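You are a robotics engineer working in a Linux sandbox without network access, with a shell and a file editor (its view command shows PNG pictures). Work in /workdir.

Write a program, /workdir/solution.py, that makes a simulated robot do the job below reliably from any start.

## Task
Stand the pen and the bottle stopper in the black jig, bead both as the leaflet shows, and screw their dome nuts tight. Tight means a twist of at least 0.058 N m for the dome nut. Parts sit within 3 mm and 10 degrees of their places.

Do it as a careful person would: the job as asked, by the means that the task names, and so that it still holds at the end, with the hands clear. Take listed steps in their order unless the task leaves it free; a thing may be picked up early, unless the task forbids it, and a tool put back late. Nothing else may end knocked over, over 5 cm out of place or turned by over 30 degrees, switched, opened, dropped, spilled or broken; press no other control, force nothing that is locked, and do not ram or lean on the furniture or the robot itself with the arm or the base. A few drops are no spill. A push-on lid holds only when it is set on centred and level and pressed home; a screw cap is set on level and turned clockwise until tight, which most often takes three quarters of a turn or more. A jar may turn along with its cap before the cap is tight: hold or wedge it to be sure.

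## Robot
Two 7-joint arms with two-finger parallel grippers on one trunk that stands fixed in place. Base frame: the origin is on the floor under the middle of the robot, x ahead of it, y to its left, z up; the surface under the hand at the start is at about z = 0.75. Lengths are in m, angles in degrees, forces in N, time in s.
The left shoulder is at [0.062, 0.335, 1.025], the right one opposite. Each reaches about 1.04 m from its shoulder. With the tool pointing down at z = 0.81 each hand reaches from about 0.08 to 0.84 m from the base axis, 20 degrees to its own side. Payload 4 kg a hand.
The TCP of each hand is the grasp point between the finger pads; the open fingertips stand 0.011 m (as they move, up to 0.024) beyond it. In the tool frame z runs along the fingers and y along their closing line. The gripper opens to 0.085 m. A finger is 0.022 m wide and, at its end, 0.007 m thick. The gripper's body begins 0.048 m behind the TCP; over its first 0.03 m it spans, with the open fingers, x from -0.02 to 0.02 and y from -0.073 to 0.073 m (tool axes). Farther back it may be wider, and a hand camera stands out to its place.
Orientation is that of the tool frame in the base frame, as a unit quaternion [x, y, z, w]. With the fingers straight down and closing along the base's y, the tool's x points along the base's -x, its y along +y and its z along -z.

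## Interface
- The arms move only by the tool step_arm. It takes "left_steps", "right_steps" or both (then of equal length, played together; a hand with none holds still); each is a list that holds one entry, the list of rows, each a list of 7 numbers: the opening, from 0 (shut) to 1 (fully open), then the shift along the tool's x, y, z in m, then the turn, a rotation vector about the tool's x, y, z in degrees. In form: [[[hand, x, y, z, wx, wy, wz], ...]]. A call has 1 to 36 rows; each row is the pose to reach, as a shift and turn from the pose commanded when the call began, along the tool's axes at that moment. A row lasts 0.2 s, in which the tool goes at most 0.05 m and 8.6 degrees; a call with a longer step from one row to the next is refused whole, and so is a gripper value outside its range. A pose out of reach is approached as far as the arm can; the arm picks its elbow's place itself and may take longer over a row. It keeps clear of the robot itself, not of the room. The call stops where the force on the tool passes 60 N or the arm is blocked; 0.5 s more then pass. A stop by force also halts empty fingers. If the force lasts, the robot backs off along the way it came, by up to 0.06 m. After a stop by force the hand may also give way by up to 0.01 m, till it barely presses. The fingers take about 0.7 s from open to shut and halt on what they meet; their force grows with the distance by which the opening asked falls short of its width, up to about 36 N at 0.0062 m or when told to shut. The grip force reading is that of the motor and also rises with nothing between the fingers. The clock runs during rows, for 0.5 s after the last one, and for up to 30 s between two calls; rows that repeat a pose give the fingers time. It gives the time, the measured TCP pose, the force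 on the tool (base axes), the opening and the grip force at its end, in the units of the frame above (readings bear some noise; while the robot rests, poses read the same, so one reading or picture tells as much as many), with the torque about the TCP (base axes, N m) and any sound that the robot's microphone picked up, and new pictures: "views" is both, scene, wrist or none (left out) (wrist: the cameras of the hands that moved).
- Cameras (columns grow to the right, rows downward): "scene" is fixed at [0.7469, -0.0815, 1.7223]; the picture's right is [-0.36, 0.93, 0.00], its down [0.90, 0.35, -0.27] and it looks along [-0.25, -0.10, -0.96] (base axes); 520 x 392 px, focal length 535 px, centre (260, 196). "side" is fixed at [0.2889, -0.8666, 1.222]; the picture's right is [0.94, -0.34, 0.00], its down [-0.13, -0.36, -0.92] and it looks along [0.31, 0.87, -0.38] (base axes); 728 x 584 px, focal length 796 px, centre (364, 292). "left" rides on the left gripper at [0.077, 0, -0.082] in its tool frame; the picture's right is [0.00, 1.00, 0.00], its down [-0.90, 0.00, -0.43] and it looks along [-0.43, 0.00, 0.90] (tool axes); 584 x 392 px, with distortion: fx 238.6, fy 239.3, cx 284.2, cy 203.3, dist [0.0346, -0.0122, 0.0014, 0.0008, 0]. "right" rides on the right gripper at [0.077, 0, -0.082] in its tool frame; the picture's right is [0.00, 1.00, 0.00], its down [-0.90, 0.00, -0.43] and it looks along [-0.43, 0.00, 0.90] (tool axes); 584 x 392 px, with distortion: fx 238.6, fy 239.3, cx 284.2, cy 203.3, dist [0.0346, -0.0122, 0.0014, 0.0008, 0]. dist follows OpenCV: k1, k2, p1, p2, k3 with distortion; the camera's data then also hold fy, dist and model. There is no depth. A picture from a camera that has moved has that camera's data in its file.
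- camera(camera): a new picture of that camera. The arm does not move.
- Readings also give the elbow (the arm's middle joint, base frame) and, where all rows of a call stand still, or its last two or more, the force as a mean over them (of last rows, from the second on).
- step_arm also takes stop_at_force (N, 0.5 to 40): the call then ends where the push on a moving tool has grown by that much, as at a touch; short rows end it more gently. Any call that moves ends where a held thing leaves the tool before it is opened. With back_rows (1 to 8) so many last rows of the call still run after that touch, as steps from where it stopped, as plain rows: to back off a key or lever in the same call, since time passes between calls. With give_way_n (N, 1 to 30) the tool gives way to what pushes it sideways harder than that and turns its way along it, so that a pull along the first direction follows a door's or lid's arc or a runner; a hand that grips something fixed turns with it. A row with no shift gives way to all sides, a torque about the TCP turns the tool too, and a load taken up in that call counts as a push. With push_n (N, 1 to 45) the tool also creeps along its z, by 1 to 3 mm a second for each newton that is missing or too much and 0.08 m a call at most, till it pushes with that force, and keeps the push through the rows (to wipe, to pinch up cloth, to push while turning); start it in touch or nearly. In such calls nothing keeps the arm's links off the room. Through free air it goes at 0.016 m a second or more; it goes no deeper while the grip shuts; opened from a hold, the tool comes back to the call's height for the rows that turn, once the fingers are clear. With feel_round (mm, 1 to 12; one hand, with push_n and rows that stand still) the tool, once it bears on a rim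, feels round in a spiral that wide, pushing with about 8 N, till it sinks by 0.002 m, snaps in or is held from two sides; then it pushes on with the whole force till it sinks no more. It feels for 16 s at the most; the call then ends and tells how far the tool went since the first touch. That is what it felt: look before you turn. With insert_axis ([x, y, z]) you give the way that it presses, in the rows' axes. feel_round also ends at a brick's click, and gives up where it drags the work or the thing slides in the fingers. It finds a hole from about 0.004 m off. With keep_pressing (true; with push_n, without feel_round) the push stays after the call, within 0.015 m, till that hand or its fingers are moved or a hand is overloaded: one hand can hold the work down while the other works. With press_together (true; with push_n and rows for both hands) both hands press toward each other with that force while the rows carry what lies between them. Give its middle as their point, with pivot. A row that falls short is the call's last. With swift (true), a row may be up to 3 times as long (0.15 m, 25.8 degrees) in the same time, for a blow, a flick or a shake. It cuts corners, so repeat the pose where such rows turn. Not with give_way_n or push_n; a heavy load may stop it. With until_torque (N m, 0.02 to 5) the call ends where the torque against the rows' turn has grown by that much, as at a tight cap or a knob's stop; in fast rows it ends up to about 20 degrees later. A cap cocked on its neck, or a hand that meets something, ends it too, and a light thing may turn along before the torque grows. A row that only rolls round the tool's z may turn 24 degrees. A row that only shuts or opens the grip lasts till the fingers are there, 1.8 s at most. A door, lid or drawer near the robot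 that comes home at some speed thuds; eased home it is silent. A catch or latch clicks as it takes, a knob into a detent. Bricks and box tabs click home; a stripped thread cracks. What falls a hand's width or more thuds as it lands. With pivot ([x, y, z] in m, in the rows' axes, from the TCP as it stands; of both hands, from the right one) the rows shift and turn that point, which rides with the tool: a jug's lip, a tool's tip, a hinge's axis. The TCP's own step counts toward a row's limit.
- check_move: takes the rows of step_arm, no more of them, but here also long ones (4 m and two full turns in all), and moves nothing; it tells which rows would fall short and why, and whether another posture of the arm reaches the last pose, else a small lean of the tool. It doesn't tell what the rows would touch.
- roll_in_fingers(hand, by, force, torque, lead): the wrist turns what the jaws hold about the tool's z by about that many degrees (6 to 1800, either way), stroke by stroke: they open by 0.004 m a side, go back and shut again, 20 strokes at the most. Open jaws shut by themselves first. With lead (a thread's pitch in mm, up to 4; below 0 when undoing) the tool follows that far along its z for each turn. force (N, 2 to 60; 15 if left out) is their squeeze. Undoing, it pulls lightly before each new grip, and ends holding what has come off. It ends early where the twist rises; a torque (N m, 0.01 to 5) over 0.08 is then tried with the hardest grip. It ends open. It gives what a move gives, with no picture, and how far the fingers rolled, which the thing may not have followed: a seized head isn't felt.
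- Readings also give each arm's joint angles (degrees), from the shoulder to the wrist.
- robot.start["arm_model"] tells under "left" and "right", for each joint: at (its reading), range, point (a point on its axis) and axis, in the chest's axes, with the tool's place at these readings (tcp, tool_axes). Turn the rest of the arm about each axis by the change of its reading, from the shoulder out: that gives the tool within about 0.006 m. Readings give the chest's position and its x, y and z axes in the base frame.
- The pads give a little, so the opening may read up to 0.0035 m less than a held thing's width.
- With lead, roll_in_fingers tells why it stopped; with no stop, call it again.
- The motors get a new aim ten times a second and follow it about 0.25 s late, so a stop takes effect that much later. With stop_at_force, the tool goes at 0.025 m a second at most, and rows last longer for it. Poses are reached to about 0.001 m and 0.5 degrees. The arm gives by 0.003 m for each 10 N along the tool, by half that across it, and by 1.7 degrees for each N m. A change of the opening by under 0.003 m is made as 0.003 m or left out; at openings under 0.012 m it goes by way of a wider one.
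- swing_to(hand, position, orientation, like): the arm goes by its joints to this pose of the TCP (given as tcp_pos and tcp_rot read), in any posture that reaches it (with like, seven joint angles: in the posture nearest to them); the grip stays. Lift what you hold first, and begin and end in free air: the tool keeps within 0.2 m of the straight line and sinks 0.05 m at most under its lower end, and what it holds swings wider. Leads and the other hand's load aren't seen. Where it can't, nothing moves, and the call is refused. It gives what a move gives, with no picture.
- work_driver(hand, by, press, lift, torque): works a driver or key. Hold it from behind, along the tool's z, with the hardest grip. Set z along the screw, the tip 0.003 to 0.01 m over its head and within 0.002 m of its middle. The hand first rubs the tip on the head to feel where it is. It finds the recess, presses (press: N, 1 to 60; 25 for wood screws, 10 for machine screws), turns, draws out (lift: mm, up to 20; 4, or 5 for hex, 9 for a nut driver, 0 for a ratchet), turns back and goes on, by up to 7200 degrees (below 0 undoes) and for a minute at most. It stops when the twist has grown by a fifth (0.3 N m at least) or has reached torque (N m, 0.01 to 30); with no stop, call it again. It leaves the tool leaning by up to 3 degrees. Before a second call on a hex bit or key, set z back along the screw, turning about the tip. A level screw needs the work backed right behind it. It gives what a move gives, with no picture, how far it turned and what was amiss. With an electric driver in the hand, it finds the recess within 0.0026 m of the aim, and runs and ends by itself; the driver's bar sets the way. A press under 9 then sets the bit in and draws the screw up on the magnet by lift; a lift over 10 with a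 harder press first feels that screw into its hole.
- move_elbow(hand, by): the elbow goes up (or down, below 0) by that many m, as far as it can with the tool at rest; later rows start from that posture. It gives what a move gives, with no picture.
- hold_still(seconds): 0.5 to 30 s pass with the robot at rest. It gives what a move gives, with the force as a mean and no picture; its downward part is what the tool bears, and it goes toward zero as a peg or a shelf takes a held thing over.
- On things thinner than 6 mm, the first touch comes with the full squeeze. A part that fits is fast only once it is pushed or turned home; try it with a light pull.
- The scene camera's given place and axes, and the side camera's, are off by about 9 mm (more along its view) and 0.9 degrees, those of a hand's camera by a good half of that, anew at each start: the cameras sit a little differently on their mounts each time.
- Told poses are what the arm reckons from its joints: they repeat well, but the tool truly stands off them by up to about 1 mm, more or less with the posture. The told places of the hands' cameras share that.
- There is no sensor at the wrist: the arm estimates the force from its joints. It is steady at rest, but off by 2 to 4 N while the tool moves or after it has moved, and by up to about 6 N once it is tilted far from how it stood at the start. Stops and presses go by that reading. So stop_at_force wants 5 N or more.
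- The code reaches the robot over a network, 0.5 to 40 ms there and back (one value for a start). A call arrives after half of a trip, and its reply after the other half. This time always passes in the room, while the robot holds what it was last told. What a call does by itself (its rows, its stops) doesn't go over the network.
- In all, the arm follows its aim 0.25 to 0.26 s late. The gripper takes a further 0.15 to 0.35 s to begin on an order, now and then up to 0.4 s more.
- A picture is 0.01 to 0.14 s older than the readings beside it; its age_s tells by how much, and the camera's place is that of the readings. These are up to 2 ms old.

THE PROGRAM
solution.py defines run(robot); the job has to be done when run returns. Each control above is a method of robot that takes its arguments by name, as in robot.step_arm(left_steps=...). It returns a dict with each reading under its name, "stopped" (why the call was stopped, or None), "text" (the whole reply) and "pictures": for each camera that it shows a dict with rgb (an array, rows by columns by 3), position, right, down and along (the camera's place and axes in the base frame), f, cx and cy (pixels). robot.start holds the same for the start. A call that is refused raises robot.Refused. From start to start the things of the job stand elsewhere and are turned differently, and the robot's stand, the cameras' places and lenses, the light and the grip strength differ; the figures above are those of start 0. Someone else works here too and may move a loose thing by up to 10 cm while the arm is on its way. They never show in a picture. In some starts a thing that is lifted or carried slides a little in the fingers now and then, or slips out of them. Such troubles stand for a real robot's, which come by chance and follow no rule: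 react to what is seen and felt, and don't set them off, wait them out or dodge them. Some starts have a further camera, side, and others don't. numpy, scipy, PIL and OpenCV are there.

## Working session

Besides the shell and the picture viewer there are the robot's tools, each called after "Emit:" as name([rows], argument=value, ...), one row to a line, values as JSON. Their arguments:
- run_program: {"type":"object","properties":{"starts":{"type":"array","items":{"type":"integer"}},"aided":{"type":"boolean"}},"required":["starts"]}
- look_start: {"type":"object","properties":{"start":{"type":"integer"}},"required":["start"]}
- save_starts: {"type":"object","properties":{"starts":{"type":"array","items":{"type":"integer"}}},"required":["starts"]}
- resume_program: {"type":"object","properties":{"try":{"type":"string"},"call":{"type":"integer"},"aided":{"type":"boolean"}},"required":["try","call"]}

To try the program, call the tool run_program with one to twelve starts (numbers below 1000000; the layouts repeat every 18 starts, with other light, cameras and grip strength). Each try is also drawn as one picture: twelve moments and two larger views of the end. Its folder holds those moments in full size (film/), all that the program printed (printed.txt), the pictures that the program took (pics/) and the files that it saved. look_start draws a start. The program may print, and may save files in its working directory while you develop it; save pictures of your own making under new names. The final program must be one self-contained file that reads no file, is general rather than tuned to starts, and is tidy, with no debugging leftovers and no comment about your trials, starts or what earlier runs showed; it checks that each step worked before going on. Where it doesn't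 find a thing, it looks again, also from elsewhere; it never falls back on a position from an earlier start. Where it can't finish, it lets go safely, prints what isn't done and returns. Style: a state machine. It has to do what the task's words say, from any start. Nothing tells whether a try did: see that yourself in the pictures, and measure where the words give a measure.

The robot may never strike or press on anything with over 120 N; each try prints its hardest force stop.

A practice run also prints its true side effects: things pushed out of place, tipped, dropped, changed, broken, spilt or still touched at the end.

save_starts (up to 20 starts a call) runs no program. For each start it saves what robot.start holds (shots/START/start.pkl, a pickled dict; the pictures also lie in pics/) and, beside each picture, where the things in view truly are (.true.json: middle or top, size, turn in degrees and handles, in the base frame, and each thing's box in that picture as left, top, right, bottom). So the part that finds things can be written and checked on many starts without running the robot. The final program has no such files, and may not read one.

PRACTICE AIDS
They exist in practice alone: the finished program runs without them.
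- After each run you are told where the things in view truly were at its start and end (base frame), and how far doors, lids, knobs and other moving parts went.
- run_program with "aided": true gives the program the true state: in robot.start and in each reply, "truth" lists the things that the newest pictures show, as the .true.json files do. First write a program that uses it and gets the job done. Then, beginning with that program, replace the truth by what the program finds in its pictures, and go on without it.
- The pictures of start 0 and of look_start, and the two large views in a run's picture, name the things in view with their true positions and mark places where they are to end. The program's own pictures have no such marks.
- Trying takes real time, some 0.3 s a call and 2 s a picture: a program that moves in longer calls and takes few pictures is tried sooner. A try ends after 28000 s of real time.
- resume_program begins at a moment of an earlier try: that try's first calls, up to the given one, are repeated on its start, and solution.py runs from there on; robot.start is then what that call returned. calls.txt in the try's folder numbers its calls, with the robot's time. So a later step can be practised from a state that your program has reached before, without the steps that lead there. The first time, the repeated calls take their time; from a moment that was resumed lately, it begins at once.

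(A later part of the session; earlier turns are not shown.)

```bash
cd /workdir; cat src/c_vision.py
```

```text
# ---------------------------------------------------------------- pictures and outlines

DARK, ANY, BRIGHT = 1, 0, -1  # how the inside of an outline compares with what lies round it


def blur(image, sigma):
    return cv2.GaussianBlur(image, (0, 0), sigma)


def sample(image, pixels):
    """The image's values at these pixels; zero outside it."""
    grid = np.asarray(pixels, np.float32).reshape(-1, pixels.shape[-2], 2)
    return cv2.remap(image, grid, None, cv2.INTER_LINEAR).reshape(pixels.shape[:-1] + image.shape[2:])


class View:
    """A picture, freed of distortion, with the place from which it was taken."""

    def __init__(self, picture, mount, hand):
        axes = np.array([picture[key] for key in ("right", "down", "along")], float).T
        self.told = Pose(np.array(picture["position"], float), Rotation.from_matrix(axes).as_matrix())
        self.mount, self.hand = mount, hand
        self.lens = np.array([[picture["f"], 0, picture["cx"]], [0, picture.get("fy", picture["f"]), picture["cy"]],
                              [0, 0, 1]], float)
        size = picture["rgb"].shape[1::-1]
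        maps = cv2.initUndistortRectifyMap(self.lens, np.array(picture.get("dist", [0.0] * 5)), None, self.lens, size,
                                           cv2.CV_32FC1)
        self.colour = cv2.remap(picture["rgb"], *maps, cv2.INTER_CUBIC, borderMode=cv2.BORDER_REPLICATE).astype(np.float32)
        self.edges = self.all_edges = self.edge_field()
        self.blurred = {}
        self.free = np.ones(size[::-1], np.float32)

    def edge_field(self):
        """For each pixel: the strength of an edge by its doubled angle, and by the way in which it gets brighter."""
        smooth = blur(np.sqrt(self.colour + 8), 0.6)
        gx, gy = cv2.Scharr(smooth, -1, 1, 0) / 32, cv2.Scharr(smooth, -1, 0, 1) / 32
        energy = (gx ** 2 + gy ** 2).sum(2) + 1e-9
        strength = np.log1p(energy / max(4 * np.median(energy), 0.03))
        either = np.dstack([(gx ** 2 - gy ** 2).sum(2), (2 * gx * gy).sum(2)]) * (strength / energy)[..., None]
        signed = np.dstack([gx.sum(2), gy.sum(2)]) * (strength / np.sqrt(3 * energy))[..., None]
        return np.dstack([either, signed]).astype(np.float32)

    def blurred_edges(self, sigma):
        if sigma not in self.blurred:
            self.blurred[sigma] = blur(self.edges, sigma) if sigma else self.edges
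        return self.blurred[sigma]

    def covered(self, clouds):
        """The same view, blind where the bodies that these clouds of points span are in the way."""
        view = copy(self)
        view.free, view.blurred = self.free.copy(), {}
        for cloud in clouds:
            if self.homogeneous(cloud)[:, 2].min() > 0.02:
                hull = cv2.convexHull(np.int32(np.round(self.project(cloud))))
                cv2.fillConvexPoly(view.free, hull, 0)
                cv2.polylines(view.free, [hull], True, 0, 5)
        view.edges = self.all_edges * view.free[..., None]
        return view

    def shifted(self, shift):
        view = copy(self)
        view.told = self.told.moved(shift)
        return view

    def from_hand(self):
        """The same view in the tool frame, with the fingers and what they hold in sight."""
        view = copy(self)
        view.told = Pose(self.hand.local(self.told.p), self.hand.R.T @ self.told.R)
        view.edges, view.blurred = self.all_edges, {}
        return view

    @property
    def pose(self):
        return Pose(self.told.world(self.mount.p), self.told.R @ self.mount.R)

    def homogeneous(self, points):
        return self.pose.local(points) @ self.lens.T

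    def project(self, points):
        h = self.homogeneous(points)
        return h[..., :2] / np.maximum(h[..., 2:], 0.01)

    def on_level(self, pixels, height):
        """Where the rays through these pixels come to that height."""
        pose = self.pose
        rays = np.insert(pixels, 2, 1, axis=-1) @ np.linalg.inv(self.lens).T @ pose.R.T
        return pose.p + rays * ((height - pose.p[2]) / rays[..., 2])[..., None]

    def scale(self, point):
        """The length that a pixel spans at this point."""
        return max(self.homogeneous(point)[2], 0.01) / self.lens[0, 0]

    def shows(self, points):
        return sample(self.free, self.project(np.atleast_2d(points))) > 0.5

    def shows_well(self, spot):
        """Whether a bead at this spot would be seen whole, and from above."""
        return angle_between(self.pose.p - spot, EZ) < 50 and self.shows(circle(spot, EZ, 0.008)).all()


@dataclass
class Solid:
    """A convex body: points that span it, and rims on it. Its outline and each rim have a weight and a shade."""
    cloud: np.ndarray
    rims: list = field(default_factory=list)
    weight: float = 1.0
    shade: int = ANY


UNIT_CIRCLE = np.array([turn(EZ, angle) @ EX for angle in range(0, 360, 10)])


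def circle(centre, axis, radius):
    return centre + radius * UNIT_CIRCLE @ align(EZ, unit(axis)).T


def rectangle(frame, half, height):
    return frame.world([[x * half[0], y * half[1], height] for x, y in ((1, 1), (-1, 1), (-1, -1), (1, -1))])


def revolved(view, shape, base, axis):
    """A shape's pieces as solids, the nearest first."""
    eye, ring, solids = (view.pose.p - base) @ axis, circle(0, axis, MM), []
    for piece in sorted(shape.pieces, key=lambda piece: abs((piece[0][0] + piece[-1][0]) * MM / 2 - eye)):
        rings = [base + axis * s * MM + ring * r for s, r in piece]
        solid = Solid(np.concatenate(rings))
        for end, way in ((0, -1), (-1, 1)):
            if way * (eye - piece[end][0] * MM) > 0:
                solid.rims.append((rings[end], 0.4, ANY))
                if shape.bore and (way < 0 or not shape.capped):
                    solid.rims.append((rings[end].mean(0) + ring * shape.bore, 2.0, DARK))
        solids.append(solid)
    return solids


def within(polygon, pixels, margin):
    """Which pixels lie so far inside a convex polygon."""
    sides = np.roll(polygon, -1, 0) - polygon
    inward = np.c_[-sides[:, 1], sides[:, 0]] / (np.linalg.norm(sides, axis=1)[:, None] + 1e-9)
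    inward *= np.sign(((polygon.mean(0) - polygon) * inward).sum(1))[:, None]
    return (pixels @ inward.T - (polygon * inward).sum(1) > margin).all(1)


def outline(view, solids, spacing=1.5):
    """Points on the visible edges of solids that hide one another in their order, with weights for the edge field."""
    points, weights, hulls = [], [], []
    for solid in solids:
        pixels = view.project(solid.cloud)
        corners = cv2.convexHull(pixels.astype(np.float32), returnPoints=False)[:, 0]
        for loop, weight, shade in [(solid.cloud[corners], solid.weight, solid.shade), *solid.rims]:
            loop = np.vstack([loop, loop[:1]])
            run = np.r_[0, np.cumsum(np.linalg.norm(np.diff(view.project(loop), axis=0), axis=1))]
            stations = np.linspace(0, run[-1], int(np.clip(run[-1] / spacing, 10, 300)), endpoint=False)
            spots = np.stack([np.interp(stations, run, loop[:, k]) for k in range(3)], 1)
            seen = view.project(spots)
            along = np.roll(seen, -1, 0) - np.roll(seen, 1, 0)
            out = np.c_[along[:, 1], -along[:, 0]] / (np.linalg.norm(along, axis=1)[:, None] + 1e-9)
            x, y = (out * np.sign(((seen - seen.mean(0)) * out).sum())).T
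            keep = np.full(len(spots), weight > 0)
            for hull in hulls:
                keep &= ~within(hull, seen, -0.5)
            points.append(spots[keep])
            either = shade == ANY
            weights.append(weight * np.c_[either * (x * x - y * y), either * 2 * x * y, shade * x, shade * y][keep])
        hulls.append(pixels[corners])
    return np.concatenate(points), np.concatenate(weights)


def fit(views, solids, ways, reach, spacing=1.5, cells=4000, refine=True):
    """Move the solids along the ways, by up to the reach, till their outline lies best on the edges in the views.

    solids(view) gives the solids. A way is a direction, or a function that gives one for each point.
    The result is how far they moved along each way, and the mean strength of the edges under the outline.
    """
    traces, total, pixel = [], 1e-9, np.inf
    for view in views:
        points, weights = outline(view, solids(view), spacing)
        start = view.homogeneous(points)
        rates = [view.homogeneous(points + (way(points) if callable(way) else way)) - start for way in ways]
        traces.append((view, start.astype(np.float32), np.float32(rates).reshape(len(ways), -1), np.float32(weights)))
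        total += np.linalg.norm(weights, axis=1).sum()
        pixel = min(pixel, view.scale(points.mean(0)))
    reach = np.broadcast_to(reach, len(ways)).astype(float)
    best, step = np.zeros(len(ways)), max(0.8 * pixel, (np.prod(2 * reach) / cells) ** (1 / len(ways)))
    while True:
        grid = best + np.array(list(product(*[np.arange(-n, n + 1) * step for n in np.round(reach / step)])))
        scores = np.zeros(len(grid))
        for (view, start, rates, weights), first in product(traces, range(0, len(grid), 1000)):
            h = start + (np.float32(grid[first:first + 1000]) @ rates).reshape(-1, *start.shape)
            edges = sample(view.blurred_edges(round(0.4 * step / pixel)), h[..., :2] / np.maximum(h[..., 2:], 0.01))
            scores[first:first + 1000] += edges.reshape(len(h), -1) @ weights.ravel()
        best = grid[scores.argmax()]
        if step < 0.15 * pixel or not refine:
            return best, scores.max() / total
        step /= 2.2
        reach = np.full(len(ways), 2 * step)


def spin(centre, axis, arm):
    """A way to move: a small turn, measured by how far it takes a point at arm's length."""
    return lambda points: np.cross(axis, points - centre) / arm


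# ---------------------------------------------------------------- finding the tray and the jig


def tray_solids(_, frame):
    return [Solid(rectangle(frame, TRAY, MAT - 0.001), [(rectangle(frame, np.subtract(TRAY, 0.006), MAT), 0.5, DARK)])]


def column_cloud(x, y, radius, top, bottom=MAT):
    return np.vstack([circle(np.array([x, y, z]), EZ, radius) for z in (top, bottom)])


def stack_solids(view, post, axis=EZ):
    """The beads of a standing part and what shows of its body above the socket."""
    socket, solids = post.socket, []
    point, height, sunk = at(post.place, socket.foot), socket.seat - socket.foot, (socket.top - socket.foot) / MM
    for kind in post.beads:
        if kind != "nut":
            solids = revolved(view, replace(SHAPES[kind], bore=0), point + axis * height, axis) + solids
            height += SHAPES[kind].length
    body = Shape(tuple(((max(a, sunk), r), end) for (a, r), end in SHAPES[post.name].pieces[:-1] if end[0] > sunk))
    return solids + revolved(view, body, point, axis)


def jig_solids(view, frame, posts):
    """What stands in the jig, its sockets and its plate."""
    posts = [replace(post, place=frame.world([0, post.socket.side, 0])) for post in posts]
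    solids = []
    for post in sorted(posts, key=lambda post: np.linalg.norm(post.place - view.pose.p)):
        socket, top = post.socket, at(post.place, post.socket.top)
        rims = [(circle(top, EZ, socket.radius), 0.25, ANY)]
        if post.stands:
            solids += stack_solids(view, post)
        else:
            rims.append((circle(top, EZ, socket.bore), 3.0, DARK))
        solids.append(Solid(column_cloud(*top[:2], socket.radius, socket.top, PLATE_TOP), rims, 0.5))
    return solids + [Solid(np.vstack([rectangle(frame, PLATE, MAT), rectangle(frame, PLATE, PLATE_TOP)]), shade=DARK)]


def refine_frame(views, solids, frame, reach, arm):
    """Shift and turn a flat frame till the solids that it carries fit the views."""
    for reach in (reach, 0.002):
        (x, y, swing), score = fit(views, lambda view: solids(view, frame), [EX, EY, spin(frame.p, EZ, arm)], reach, 3)
        frame = Pose(frame.p + [x, y, 0], turn(EZ, np.degrees(swing / arm)) @ frame.R)
    return frame, score


def search_frame(view, solids, middle, reach, headings, arm):
    """The place and heading, within reach of the middle, at which the solids fit the view best."""
    found = []
    for heading in headings:
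        frame = Pose(flat(middle), turn(EZ, heading))
        shift, score = fit([view], lambda view: solids(view, frame), [EX, EY], reach, 8, refine=False)
        found.append((score, frame.moved([*shift, 0])))
    found.sort(key=lambda pair: -pair[0])
    return max((refine_frame([view], solids, frame, 0.012, arm) for _, frame in found[:4]), key=lambda pair: pair[1])


def find_tray(view):
    return search_frame(view, tray_solids, view.on_level(view.lens[:2, 2], MAT), 0.25, range(-40, 41, 4), TRAY[1])


def find_jig(views, bench, anywhere=False):
    """The jig, near its last place or anywhere on the tray."""
    def solids(view, frame):
        return jig_solids(view, frame, bench.posts.values())

    if anywhere:
        return search_frame(views[0], solids, bench.tray.p, (0.11, 0.2), range(0, 360, 10), PLATE[1])
    return refine_frame(views, solids, bench.jig, 0.006, PLATE[1])


# ---------------------------------------------------------------- finding loose parts


def part_solids(view, thing):
    solids = revolved(view, thing.shape, thing.base, thing.axis)
    if thing.shape.capped:
        # Of a chrome dome among light things little shows but the room that it mirrors.
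        glint = thing.base + thing.axis * (thing.shape.length - thing.shape.width / 2) + EZ * 0.0027
        solids[0].weight = 0.4
        solids[0].rims.append((circle(glint, view.pose.p - glint, 0.0054), 1.0, BRIGHT))
    if thing.kind in LEAFLET:
        # The barrel shows better than the chrome at its ends.
        for solid in solids:
            solid.weight = 1.0 if np.linalg.norm(solid.cloud.mean(0) - barrel(thing)) < MM else 0.5
    return solids


def barrel(thing):
    """The middle of the coloured piece of a pen or stopper."""
    (first, _), (last, _) = thing.shape.pieces[1]
    return thing.base + thing.axis * (first + last) / 2 * MM


def level_grid(frame, half, height, step):
    x, y = np.meshgrid(np.arange(-half[0], half[0], step), np.arange(-half[1], half[1], step))
    return frame.world(np.stack([x, y, np.full_like(x, height)], -1))


def mat_colour(view, tray):
    spots = level_grid(tray, np.subtract(TRAY, 0.01), MAT, 0.008).reshape(-1, 3)
    spots = spots[view.shows(spots)]
    return np.median(sample(view.colour, view.project(spots)), 0) if len(spots) else np.full(3, 150.0)


def tint(colour, mat):
    red, green, blue = np.moveaxis(np.log((np.maximum(colour, 0) + 8) / (mat + 8)), -1, 0)
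    return np.stack([(red + green + blue) / 3, red - green, blue - green], -1)


def bead_tint(view, thing, mat):
    facing = view.pose.p - thing.middle
    spots = np.vstack([circle(thing.middle, facing, share * thing.shape.width / 2) for share in (0.5, 0.65, 0.8)])
    return tint(np.median(sample(view.colour, view.project(spots)), 0), mat)


def tint_error(seen, kind):
    return np.linalg.norm((seen - TINTS[kind]) * (0.4, 1, 1), axis=-1) / (0.2 + 0.25 * np.linalg.norm(TINTS[kind][1:]))


def resting(kind, middle, ground, axis):
    shape = SHAPES[kind]
    height = shape.length / 2 if axis[2] else shape.width / 2
    return Thing(kind, at(middle, ground + height) - axis * shape.length / 2, axis)


def identify(view, spot, ground, mat, axes):
    """The bead or nut, with one of these axes, that best accounts for what shows at a spot; or None."""
    colour = bead_tint(view, resting("white", spot, ground, EZ), mat)
    found = []
    for kind, axis in product(BEADS, axes):
        if tint_error(colour, kind) < 3:
            thing = resting(kind, spot, ground, axis)
            shift, score = fit([view], lambda view: part_solids(view, thing), [EX, EY], 0.007)
            thing = thing.moved([*shift, 0])
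            thing.score = score - 0.8 * tint_error(bead_tint(view, thing, mat), kind) ** 2
            found.append(thing)
    return max(found, key=lambda thing: thing.score, default=None)


def busy_spots(view, frame, half, height):
    """The places of an area round which a bead's worth of edges gathers, the busiest first."""
    grid = level_grid(frame, half, height, MM)
    strength = np.maximum(sample(np.linalg.norm(view.edges[..., :2], axis=2), view.project(grid)) - 0.7, 0)
    ringed = blur(strength, 5) - blur(strength, 12)
    peaks = (ringed == ndimage.maximum_filter(ringed, 17)) & (ringed > 0.08)
    return [spot for spot in grid[peaks][np.argsort(-ringed[peaks])] if view.shows_well(spot)]


def find_beads(view, tray):
    """The beads and nuts that stand on the mat."""
    mat = mat_colour(view, tray)
    spots = busy_spots(view, tray, np.subtract(TRAY, 0.008), MAT + 0.008)[:40]
    things = [identify(view, spot, MAT, mat, [EZ]) for spot in spots]
    return [thing for thing in things if thing and thing.score > 1.3]


def find_lying(view, kind, tray):
    """A lying pen or stopper, found by the colour of its barrel and then by its outline; or None."""
    grid = level_grid(tray, np.add(TRAY, 0.06), RESTED, MM)
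    pixels = view.project(grid)
    alike = (tint_error(tint(sample(view.colour, pixels), mat_colour(view, tray)), kind) < 0.9) & view.shows(grid)
    labels, count = ndimage.label(ndimage.binary_opening(alike, np.ones((4, 4))))
    (first, radius), (last, _) = SHAPES[kind].pieces[1]
    found = []
    for label in 1 + np.flatnonzero(np.abs(np.log(np.bincount(labels.ravel())[1:] / ((last - first) * 2 * radius))) < 0.9):
        for heading in range(0, 360, 10):
            thing = Thing(kind, np.zeros(3), turn(EZ, heading) @ EX)
            thing = thing.moved(grid[labels == label].mean(0) - barrel(thing))
            shift, thing.score = fit([view], lambda view: part_solids(view, thing), [EX, EY], 0.012, 3, refine=False)
            found.append(thing.moved([*shift, 0]))
    found.sort(key=lambda thing: -thing.score)
    found = [refine_long([view], thing, [EX, EY], [EZ], 0.008) for thing in found[:4]]
    return max(found, key=lambda thing: thing.score, default=None)


def refine_long(views, thing, directions, axes, reach):
    """Shift a pen or stopper along the directions and turn it about the axes till it fits the views."""
    for reach in (reach, 0.002):
        pivot, arm = barrel(thing), 0.06
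        ways = [*directions, *(spin(pivot, axis, arm) for axis in axes)]
        shifts, score = fit(views, lambda view: part_solids(view, thing), ways, reach, 2, 8000)
        for axis, shift in zip(axes, shifts[len(directions):]):
            thing = thing.pivoted(pivot, axis, np.degrees(shift / arm))
        thing = replace(thing.moved(shifts[:len(directions)] @ directions), score=score)
    return thing


# ---------------------------------------------------------------- the hand's camera, what it holds, and the rods

SIGHTING = 0.035              # the opening at which a camera is set right by its own fingers


def finger_solids(_):
    """The light strips on the fingers' near sides, in the tool frame."""
    strips = [np.array([[PAD, side * (SIGHTING / 2 + y), z] for y, z in
                        ((0.0017, -0.0145), (0.0017, 0.0194), (0.0068, 0.0194), (0.0068, -0.0145))]) for side in (1, -1)]
    return [Solid(strip, [(strip, 1.0, BRIGHT)]) for strip in strips]


def calibrate(views, tray):
    """How a camera truly sits: so that the fingers show where they are, and each bead at one place in all views.

    Also gives how many sightings of beads agree with it.
    """
    def seat(x):
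        for view in views:
            view.mount = Pose(x[:3] * MM, Rotation.from_rotvec(x[3:] / 10, degrees=True).as_matrix())

    def scatter():
        places = np.array([view.on_level(seen, heights) for view, seen in zip(views, pixels)])
        return (places[1:] - places[0])[..., :2] / MM

    def errors(x):
        seat(x)
        fingers = views[0].from_hand().pose.world(fingers_seen) @ sight / MM * (4, 4, 0.7)
        return np.r_[np.nan_to_num(scatter()).ravel() * 0.7, fingers, x / 30]

    seat(np.zeros(6))
    near = [view.from_hand() for view in views]
    line = unit(-near[0].pose.p)
    sight = np.array([np.cross(EY, line), EY, line]).T
    shift, _ = fit(near, finger_solids, sight.T, (0.013, 0.013, 0.028), cells=12000)
    fingers_seen = near[0].pose.local(sight @ shift)
    x = np.r_[-sight @ shift @ near[0].pose.R / MM, 0, 0, 0]
    seat(x)
    for tolerance in (2.0, 0.4):
        sights = [[thing for thing in find_beads(view, tray) if thing.kind != "nut"] for view in views]
        heights = np.array([MAT + thing.shape.length for thing in sights[0]])
        pixels = np.full((len(views), len(heights), 2), np.nan)
        for (i, view), (j, first) in product(enumerate(views), enumerate(sights[0])):
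            for thing in sights[i]:
                if thing.kind == first.kind and np.linalg.norm(thing.base - first.base) < 0.024:
                    pixels[i, j] = view.project(at(thing.base, heights[j]))
        x = least_squares(errors, x, loss="cauchy", f_scale=tolerance).x
        seat(x)
    return views[0].mount, np.sum(np.linalg.norm(scatter(), axis=-1) < 1.5)


def held_solids(view, thing):
    solids = revolved(view, thing.shape, thing.base, thing.axis)
    solids[0].rims = [(rim, 0.5 if shade else weight, ANY) for rim, weight, shade in solids[0].rims]
    return solids


def find_held(views, thing):
    """Where, in the tool frame, a bead or nut truly sits between the fingers."""
    views = [view.from_hand() for view in views]
    across, found = np.cross(EY, unit(thing.middle - views[0].pose.p)), []
    for tilt in range(-40, 41, 4):
        guess = thing.pivoted(thing.middle, EY, tilt)
        shift, score = fit(views, lambda view: held_solids(view, guess), [across, EY], (0.008, 0.001))
        found.append(replace(guess.moved(shift @ [across, EY]), score=score - (tilt / 60) ** 2))
    return max(found, key=lambda thing: thing.score)


def registered(view, bench):
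    """The view, shifted so that the jig shows where it is known to be; and how well the jig shows."""
    ways = view.pose.R.T[:2]
    shift, score = fit([view], lambda view: jig_solids(view, bench.jig, bench.posts.values()), ways, 0.005)
    return view.shifted(-shift @ ways), score


def top_solids(view, post, axis):
    """The nut of a standing part or, while there is none, its bare rod with the glint on its tip."""
    point, length = at(post.place, post.socket.foot), SHAPES[post.name].length
    if "nut" in post.beads:
        return part_solids(view, Thing("nut", point + axis * (length - 0.004), axis))
    tip, rod = point + axis * (length - 0.001), Shape(((((post.seat - point[2]) / MM, 2), (length / MM, 2)),))
    return [Solid(circle(tip, view.pose.p - tip, 0.002), weight=3.0, shade=BRIGHT), *revolved(view, rod, point, axis)]


def find_post(views, post):
    """A standing part as it truly leans in its socket. One view alone doesn't show a lean towards it."""
    point, length = at(post.place, post.socket.foot), SHAPES[post.name].length
    line = unit(flat(point - views[0].pose.p))
    leans = np.array([np.cross(EZ, line), line])[:len(views)]
    ways = [EZ, *(spin(point, np.cross(EZ, way), length) for way in leans)]
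    shifts, score = fit(views, lambda view: top_solids(view, post, EZ) + stack_solids(view, post), ways,
                        [0.003] + [0.006] * len(leans))
    axis = unit(shifts[1:] @ leans + EZ * length)
    shift, _ = fit(views, lambda view: top_solids(view, post, axis), leans, 0.0012)
    return Thing(post.name, point + shift @ leans, axis, score)


def proudness(view, part):
    """How far a standing part's collar shows above its place."""
    collar = Shape(part.shape.pieces[2:3])
    return fit([view], lambda view: revolved(view, collar, part.base + EZ * 0.005, part.axis), [EZ], 0.008)[0][0] + 0.005
```

```bash
cd /workdir; sed -n 1,300p src/d_job.py
```

```text
# ---------------------------------------------------------------- planning


def either_way(*angles):
    return (0, *(sign * angle for angle in angles for sign in (1, -1)))


def opening_for(kind):
    return SHAPES[kind].width + (0.014 if kind in BEADS else 0.020)


def ranked(options):
    """Of options (cost, gap, item) the items that touch nothing, the cheapest and least crowded first."""
    options = [(cost + 20 * max(0.015 - gap, 0), item) for cost, gap, item in options if gap > 0.5 * MM]
    return [item for _, item in sorted(options, key=lambda option: option[0])]


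def first_way(arm, options, purpose):
    """Of options (cost, gap, path) the best path that the arm can follow."""
    for path in ranked(options):
        if arm.postures(path):
            return path
    raise Trouble(f"the {arm.name} arm has no way to {purpose}")


def standing(held, place, heading):
    """The pose with this heading in which a held part stands upright at a place."""
    R = align(held.axis, EZ)
    return Pose.putting(held.base, place, turn(EZ, heading - 90 - bearing(R[:, 1])) @ R)


def sights(pose, up, back, aside=0.035):
    """Two poses, above, behind and to either side of a pose, from which the camera judges depth."""
    middle = pose.moved(EZ * up - unit(np.cross(EZ, pose.R[:, 1])) * back)
    return [middle.moved(unit(flat(pose.R[:, 1])) * shift) for shift in (aside, -aside)]


def overlooking(arm, place, height, heading=0):
    """A pose at that height from which the hand's camera has a place before it."""
    back = turn(EZ, heading) @ EX * (0.04 + 0.15 * (height - MAT))
    return arm.high(Pose(at(place, height) - back, lean(heading, 20)), height)


@dataclass
class Grasp:
    """How an arm takes a part: the pose, and the part as it then sits in the tool frame."""
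    arm: Arm
    pose: Pose
    held: Thing
    onward: list = field(default_factory=list)  # poses that the arm is to follow next without a change of posture

    @property
    def thing(self):
        return self.held.outside(self.pose)

    @property
    def opening(self):
        return opening_for(self.held.kind)

    @property
    def lifted(self):
        return self.pose.moved(EZ * 0.022)

    @cached_property
    def hovers(self):
        """Poses from which the part is looked at before it is taken."""
        poses = sights(self.pose, 0.035, 0.025, 0)[:1] if self.held.kind in BEADS else sights(self.pose, 0.07, 0.02, 0.025)
        return [self.arm.high(pose, 0) for pose in poses]

    @cached_property
    def path(self):
        return [self.arm.high(self.hovers[0]), *self.hovers, self.lifted, self.pose, self.lifted, self.arm.high(self.lifted)]


def grasp_poses(arm, thing, ground):
    """Poses, each with a cost, at which the fingers can close on a part."""
    if thing.upright:
        for tilt, swerve in product((20, 27), either_way(15, 30, 50, 70, 90)):
            heading = arm.heading(thing.base) + swerve
            corner = thing.base - turn(EZ, heading) @ EX * 0.005 + EZ * 0.0012
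            yield 0.02 * (tilt - 20) + 0.001 * abs(swerve), Pose.putting(CORNER, corner, lean(heading, tilt))
        return
    socket = SOCKETS[thing.kind]
    for tilt, roll in product((45, 40, 50, 35), either_way(3, 6, 9, 12, 15)):
        spot = thing.base + thing.axis * (socket.grasp + 2 * PAD * np.cos(np.radians(tilt)))
        rolled = turn(thing.axis, roll)
        bite = min(socket.bite, spot[2] - ground - 0.0012 - opening_for(thing.kind) / 2 * abs(np.sin(np.radians(roll))))
        R = rolled @ lean(bearing(-thing.axis), tilt)
        yield 0.004 * abs(tilt - 45) + 0.01 * abs(roll), Pose.putting(CORNER, spot - rolled @ EZ * bite, R)


def stand_ways(bench, arm, held, post):
    """Paths: high over the socket, just over it, and as deep into it as the fingers may go."""
    socket = post.socket
    for swerve in either_way(20, 40, 60):
        over = standing(held, at(post.place, socket.top), arm.heading(post.place) + 180 - 10 * arm.chain.side + swerve)
        fingers = over.world([CORNER, CORNER * (-1, 1, 1)])[:, 2].min()
        deep = over.moved(-EZ * min(socket.top - socket.foot + 0.001, fingers - socket.top - 0.0015))
        away = deep.moved(-deep.R[:, 2] * 0.06)
        gap = bench.clearance(trace([over, deep, away], 0.02), opening_for(held.kind), [post])
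        watching = [cost for cost, pose in watch_poses(arm.partner, post, over) if arm.partner.chain.slack(pose) > 0.02]
        if watching:
            path = [arm.high(over, CRUISE + 0.03), over.moved(EZ * 0.018), deep, away]
            yield 0.002 * abs(swerve) + min(watching), gap, path


def thread_ways(bench, arm, held, post):
    """Paths: high over the rod, two sights of it, the bead on its tip, and the bead on its seat."""
    for swerve in either_way(10, 20, 30, 45):
        over = standing(held, at(post.place, post.tip), arm.heading(post.place) + swerve)
        seat = over.moved(EZ * (post.seat - post.tip))
        path = [*sights(over, 0.012, 0.022), over, seat]
        gap = bench.clearance(trace(path, 0.02), opening_for(held.kind), [post])
        yield 0.002 * abs(swerve), gap, [arm.high(path[0]), *path]


def watch_poses(arm, post, other):
    """Poses, each with a cost, from which the camera looks across the fingers of the other hand at a socket."""
    facing = other.R[:, 1] * np.sign(other.R[:, 1] @ (post.place - arm.chain.shoulder))
    for swerve, distance, tilt in product(either_way(15, 30, 45), (0.14, 0.17), (80, 70)):
        heading = bearing(facing) + swerve
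        pose = Pose(at(post.place, MAT + 0.134) - turn(EZ, heading) @ EX * distance, lean(heading, tilt))
        yield 0.003 * abs(swerve) + 3 * distance - 0.003 * tilt, pose


def watch_ways(bench, arm, post, other):
    for cost, pose in watch_poses(arm, post, other):
        path = [arm.high(pose), pose]
        yield cost, bench.clearance(trace(path, 0.03), STROKE), path


def hold_ways(bench, arm, post):
    """Paths: high, behind the standing part, and with the fingers round it just above the socket."""
    for heading, tilt in product(either_way(10, 20, 30, 40), (80, 75)):
        hold = Pose.putting([0, 0, 0.012], at(post.place, HOLD), lean(heading, tilt))
        behind = hold.moved(-hold.R[:, 2] * 0.05)
        gap = bench.clearance([behind, hold], opening_for(post.name) + 0.005, [post])
        cost = 0.002 * abs(heading - arm.heading(post.place)) + 0.02 * (80 - tilt)
        yield cost, gap + 0.003, [arm.high(behind, CRUISE + 0.01), behind, hold]


def turn_ways(arm, post):
    """Paths: high, two sights of the nut, over it, and with the fingers round it as upright as reach allows."""
    heading = arm.heading(post.place)
    for tilt in np.arange(0, 10, 0.5):
        grip = Pose.putting([0, 0, FINGERTIP + 0.002], at(post.place, post.tip - 0.003), lean(heading, tilt))
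        over = Pose.putting([0, 0, FINGERTIP], at(post.place, post.tip + 0.022), lean(heading, tilt + 12))
        path = [*sights(over, 0, 0.012), over, grip.moved(EZ * 0.008), grip]
        yield tilt, np.inf, [arm.high(path[0]), *path]


# ---------------------------------------------------------------- the job


class State(Enum):
    ORIENT = "orient"
    SURVEY = "survey"
    CHOOSE = "choose"
    LOCATE = "locate"
    PICK = "pick"
    STAND = "stand"
    SEAT = "seat"
    THREAD = "thread"
    TIGHTEN = "tighten"
    RECOVER = "recover"
    FINISH = "finish"
    DONE = "done"


class Job:
    """The state machine: each state is a method that returns the next state, or raises Trouble."""

    PATIENCE = 7              # troubles at one step before it is given up

    def __init__(self, robot):
        self.link, self.bench = Link(robot), Bench()
        self.arms = [Arm(self.link, self.bench, name) for name in ("left", "right")]
        self.arms[0].partner, self.arms[1].partner = self.arms[::-1]
        self.post = None      # the post that is worked on
        self.grasp = None     # the grasp that is planned or made
        self.loaded = False
        self.looks = 0        # looks at a part that has not stayed in its place
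        self.failed = []      # grasps that came to nothing
        self.troubles = Counter()

    def run(self, state=State.ORIENT):
        while state is not State.DONE:
            state = self.advance(state)

    def advance(self, state):
        try:
            return getattr(self, state.value)()
        except Trouble as trouble:
            print(f"{state.value}: {trouble}")
            self.troubles[self.step(self.post)] += 1
            if state in (State.LOCATE, State.PICK):
                self.failed.append(self.grasp)
            return State.FINISH if self.troubles[self.step(self.post)] > self.PATIENCE + 2 else State.RECOVER

    @staticmethod
    def step(post):
        return post and (post.name, len(post.missing))

    @property
    def attempt(self):
        return self.troubles[self.step(self.post)]

    # ------------------------------------------------------------ looking

    def look_from(self, arm, pose):
        arm.partner.retire()
        arm.travel([arm.high(pose), pose])
        return arm.look()

    def orient(self):
        """Find the tray, and learn how the hands' cameras truly sit."""
        bench = self.bench
        for arm in self.arms:
            arm.grip(SIGHTING)
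            arm.retire()
        for x, y in product((0.62, 0.45), either_way(0.25)):
            arm = self.arms[y < 0]
            tray, score = find_tray(self.look_from(arm, overlooking(arm, [x, y], CRUISE + 0.10)))
            if score > 1.1:
                break
        else:
            raise Trouble("the tray is not to be seen")
        for arm in (arm, arm.partner):
            side = arm.chain.side
            views = [self.look_from(arm, overlooking(arm, tray.world([0, 0.05 * side, 0]), CRUISE + 0.02))]
            for swerve, shift in ((-30, 0.19), (30, 0.13)):
                place = tray.world([0, shift * side, 0])
                views.append(self.look_from(arm, overlooking(arm, place, MAT + 0.125, arm.heading(place) + swerve)))
            arm.mount, agreeing = calibrate(views, tray)
            if agreeing < 4:
                raise Trouble(f"the {arm.name} camera's views disagree")
            tray, _ = refine_frame(views[:1], tray_solids, tray, 0.02, TRAY[1])
        bench.tray = tray
        return State.SURVEY

    def note_jig(self, views):
        """Find the jig, first near its last place and then anywhere; it stands loose."""
        frame, score = find_jig(views, self.bench) if self.bench.jig else (None, 0)
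        if score < 1.5:
            frame, score = find_jig(views, self.bench, anywhere=True)
        if score < 1.1:
            raise Trouble("the jig is not to be seen")
        self.bench.set_jig(frame)

    def note_beads(self, view):
        """Replace what is known of the beads in sight by what the view shows."""
        bench = self.bench
        others = bench.columns([thing for thing in bench.loose if thing.kind in BEADS])
        view = view.covered(column_cloud(*column) for column in others)
        seen = find_beads(view, bench.tray)
        bench.loose = [thing for thing in bench.loose if thing.kind in LEAFLET or not (
            view.shows_well(thing.middle) or any(np.linalg.norm(thing.middle - new.middle) < 0.01 for new in seen))] + seen

    def survey(self):
        """Look over the tray with both hands, at each attempt from elsewhere."""
        bench, views = self.bench, []
        x, y, swerve = ((0, 0.10, 0), (0.03, 0.18, 30), (-0.05, 0.03, -20), (-0.04, 0.2, -20))[self.attempt % 4]
        for arm in sorted(self.arms, key=lambda arm: arm.waiting):
            side = arm.chain.side
            views.append(self.look_from(arm, overlooking(arm, bench.tray.world([x, y * side, 0]), CRUISE, -swerve * side)))
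        self.note_jig(views)
        bench.loose = []
        for post in bench.posts.values():
            if not post.stands:
                found = filter(None, (find_lying(view, post.name, bench.tray) for view in views))
                bench.loose += sorted((thing for thing in found if thing.score > 1.0), key=lambda thing: -thing.score)[:1]
        for thing in bench.loose:
            bench.note_rests(thing)
        for view in views:
            self.note_beads(view)
        return State.CHOOSE

    # ------------------------------------------------------------ taking a part

    def choose(self):
        """Go on with the leaflet's next step."""
        posts = [post for post in self.bench.posts.values()
                 if not post.tight and self.troubles[self.step(post)] < self.PATIENCE]
        if not posts:
            return State.FINISH
        self.post = max(posts, key=lambda post: len(post.missing) or np.inf)
        if not self.post.missing:
            return State.TIGHTEN
        kind = self.post.missing[0]
        things = [thing for thing in self.bench.loose if thing.kind == kind]
        if not things:
            raise Trouble(f"no {kind} is to be seen")
        self.grasp = self.plan_grasp(things, self.arms)
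        return State.LOCATE

    def ways(self, grasp):
        """The ways in which a held part may be put in its place."""
        ways = stand_ways if grasp.held.kind in LEAFLET else thread_ways
```

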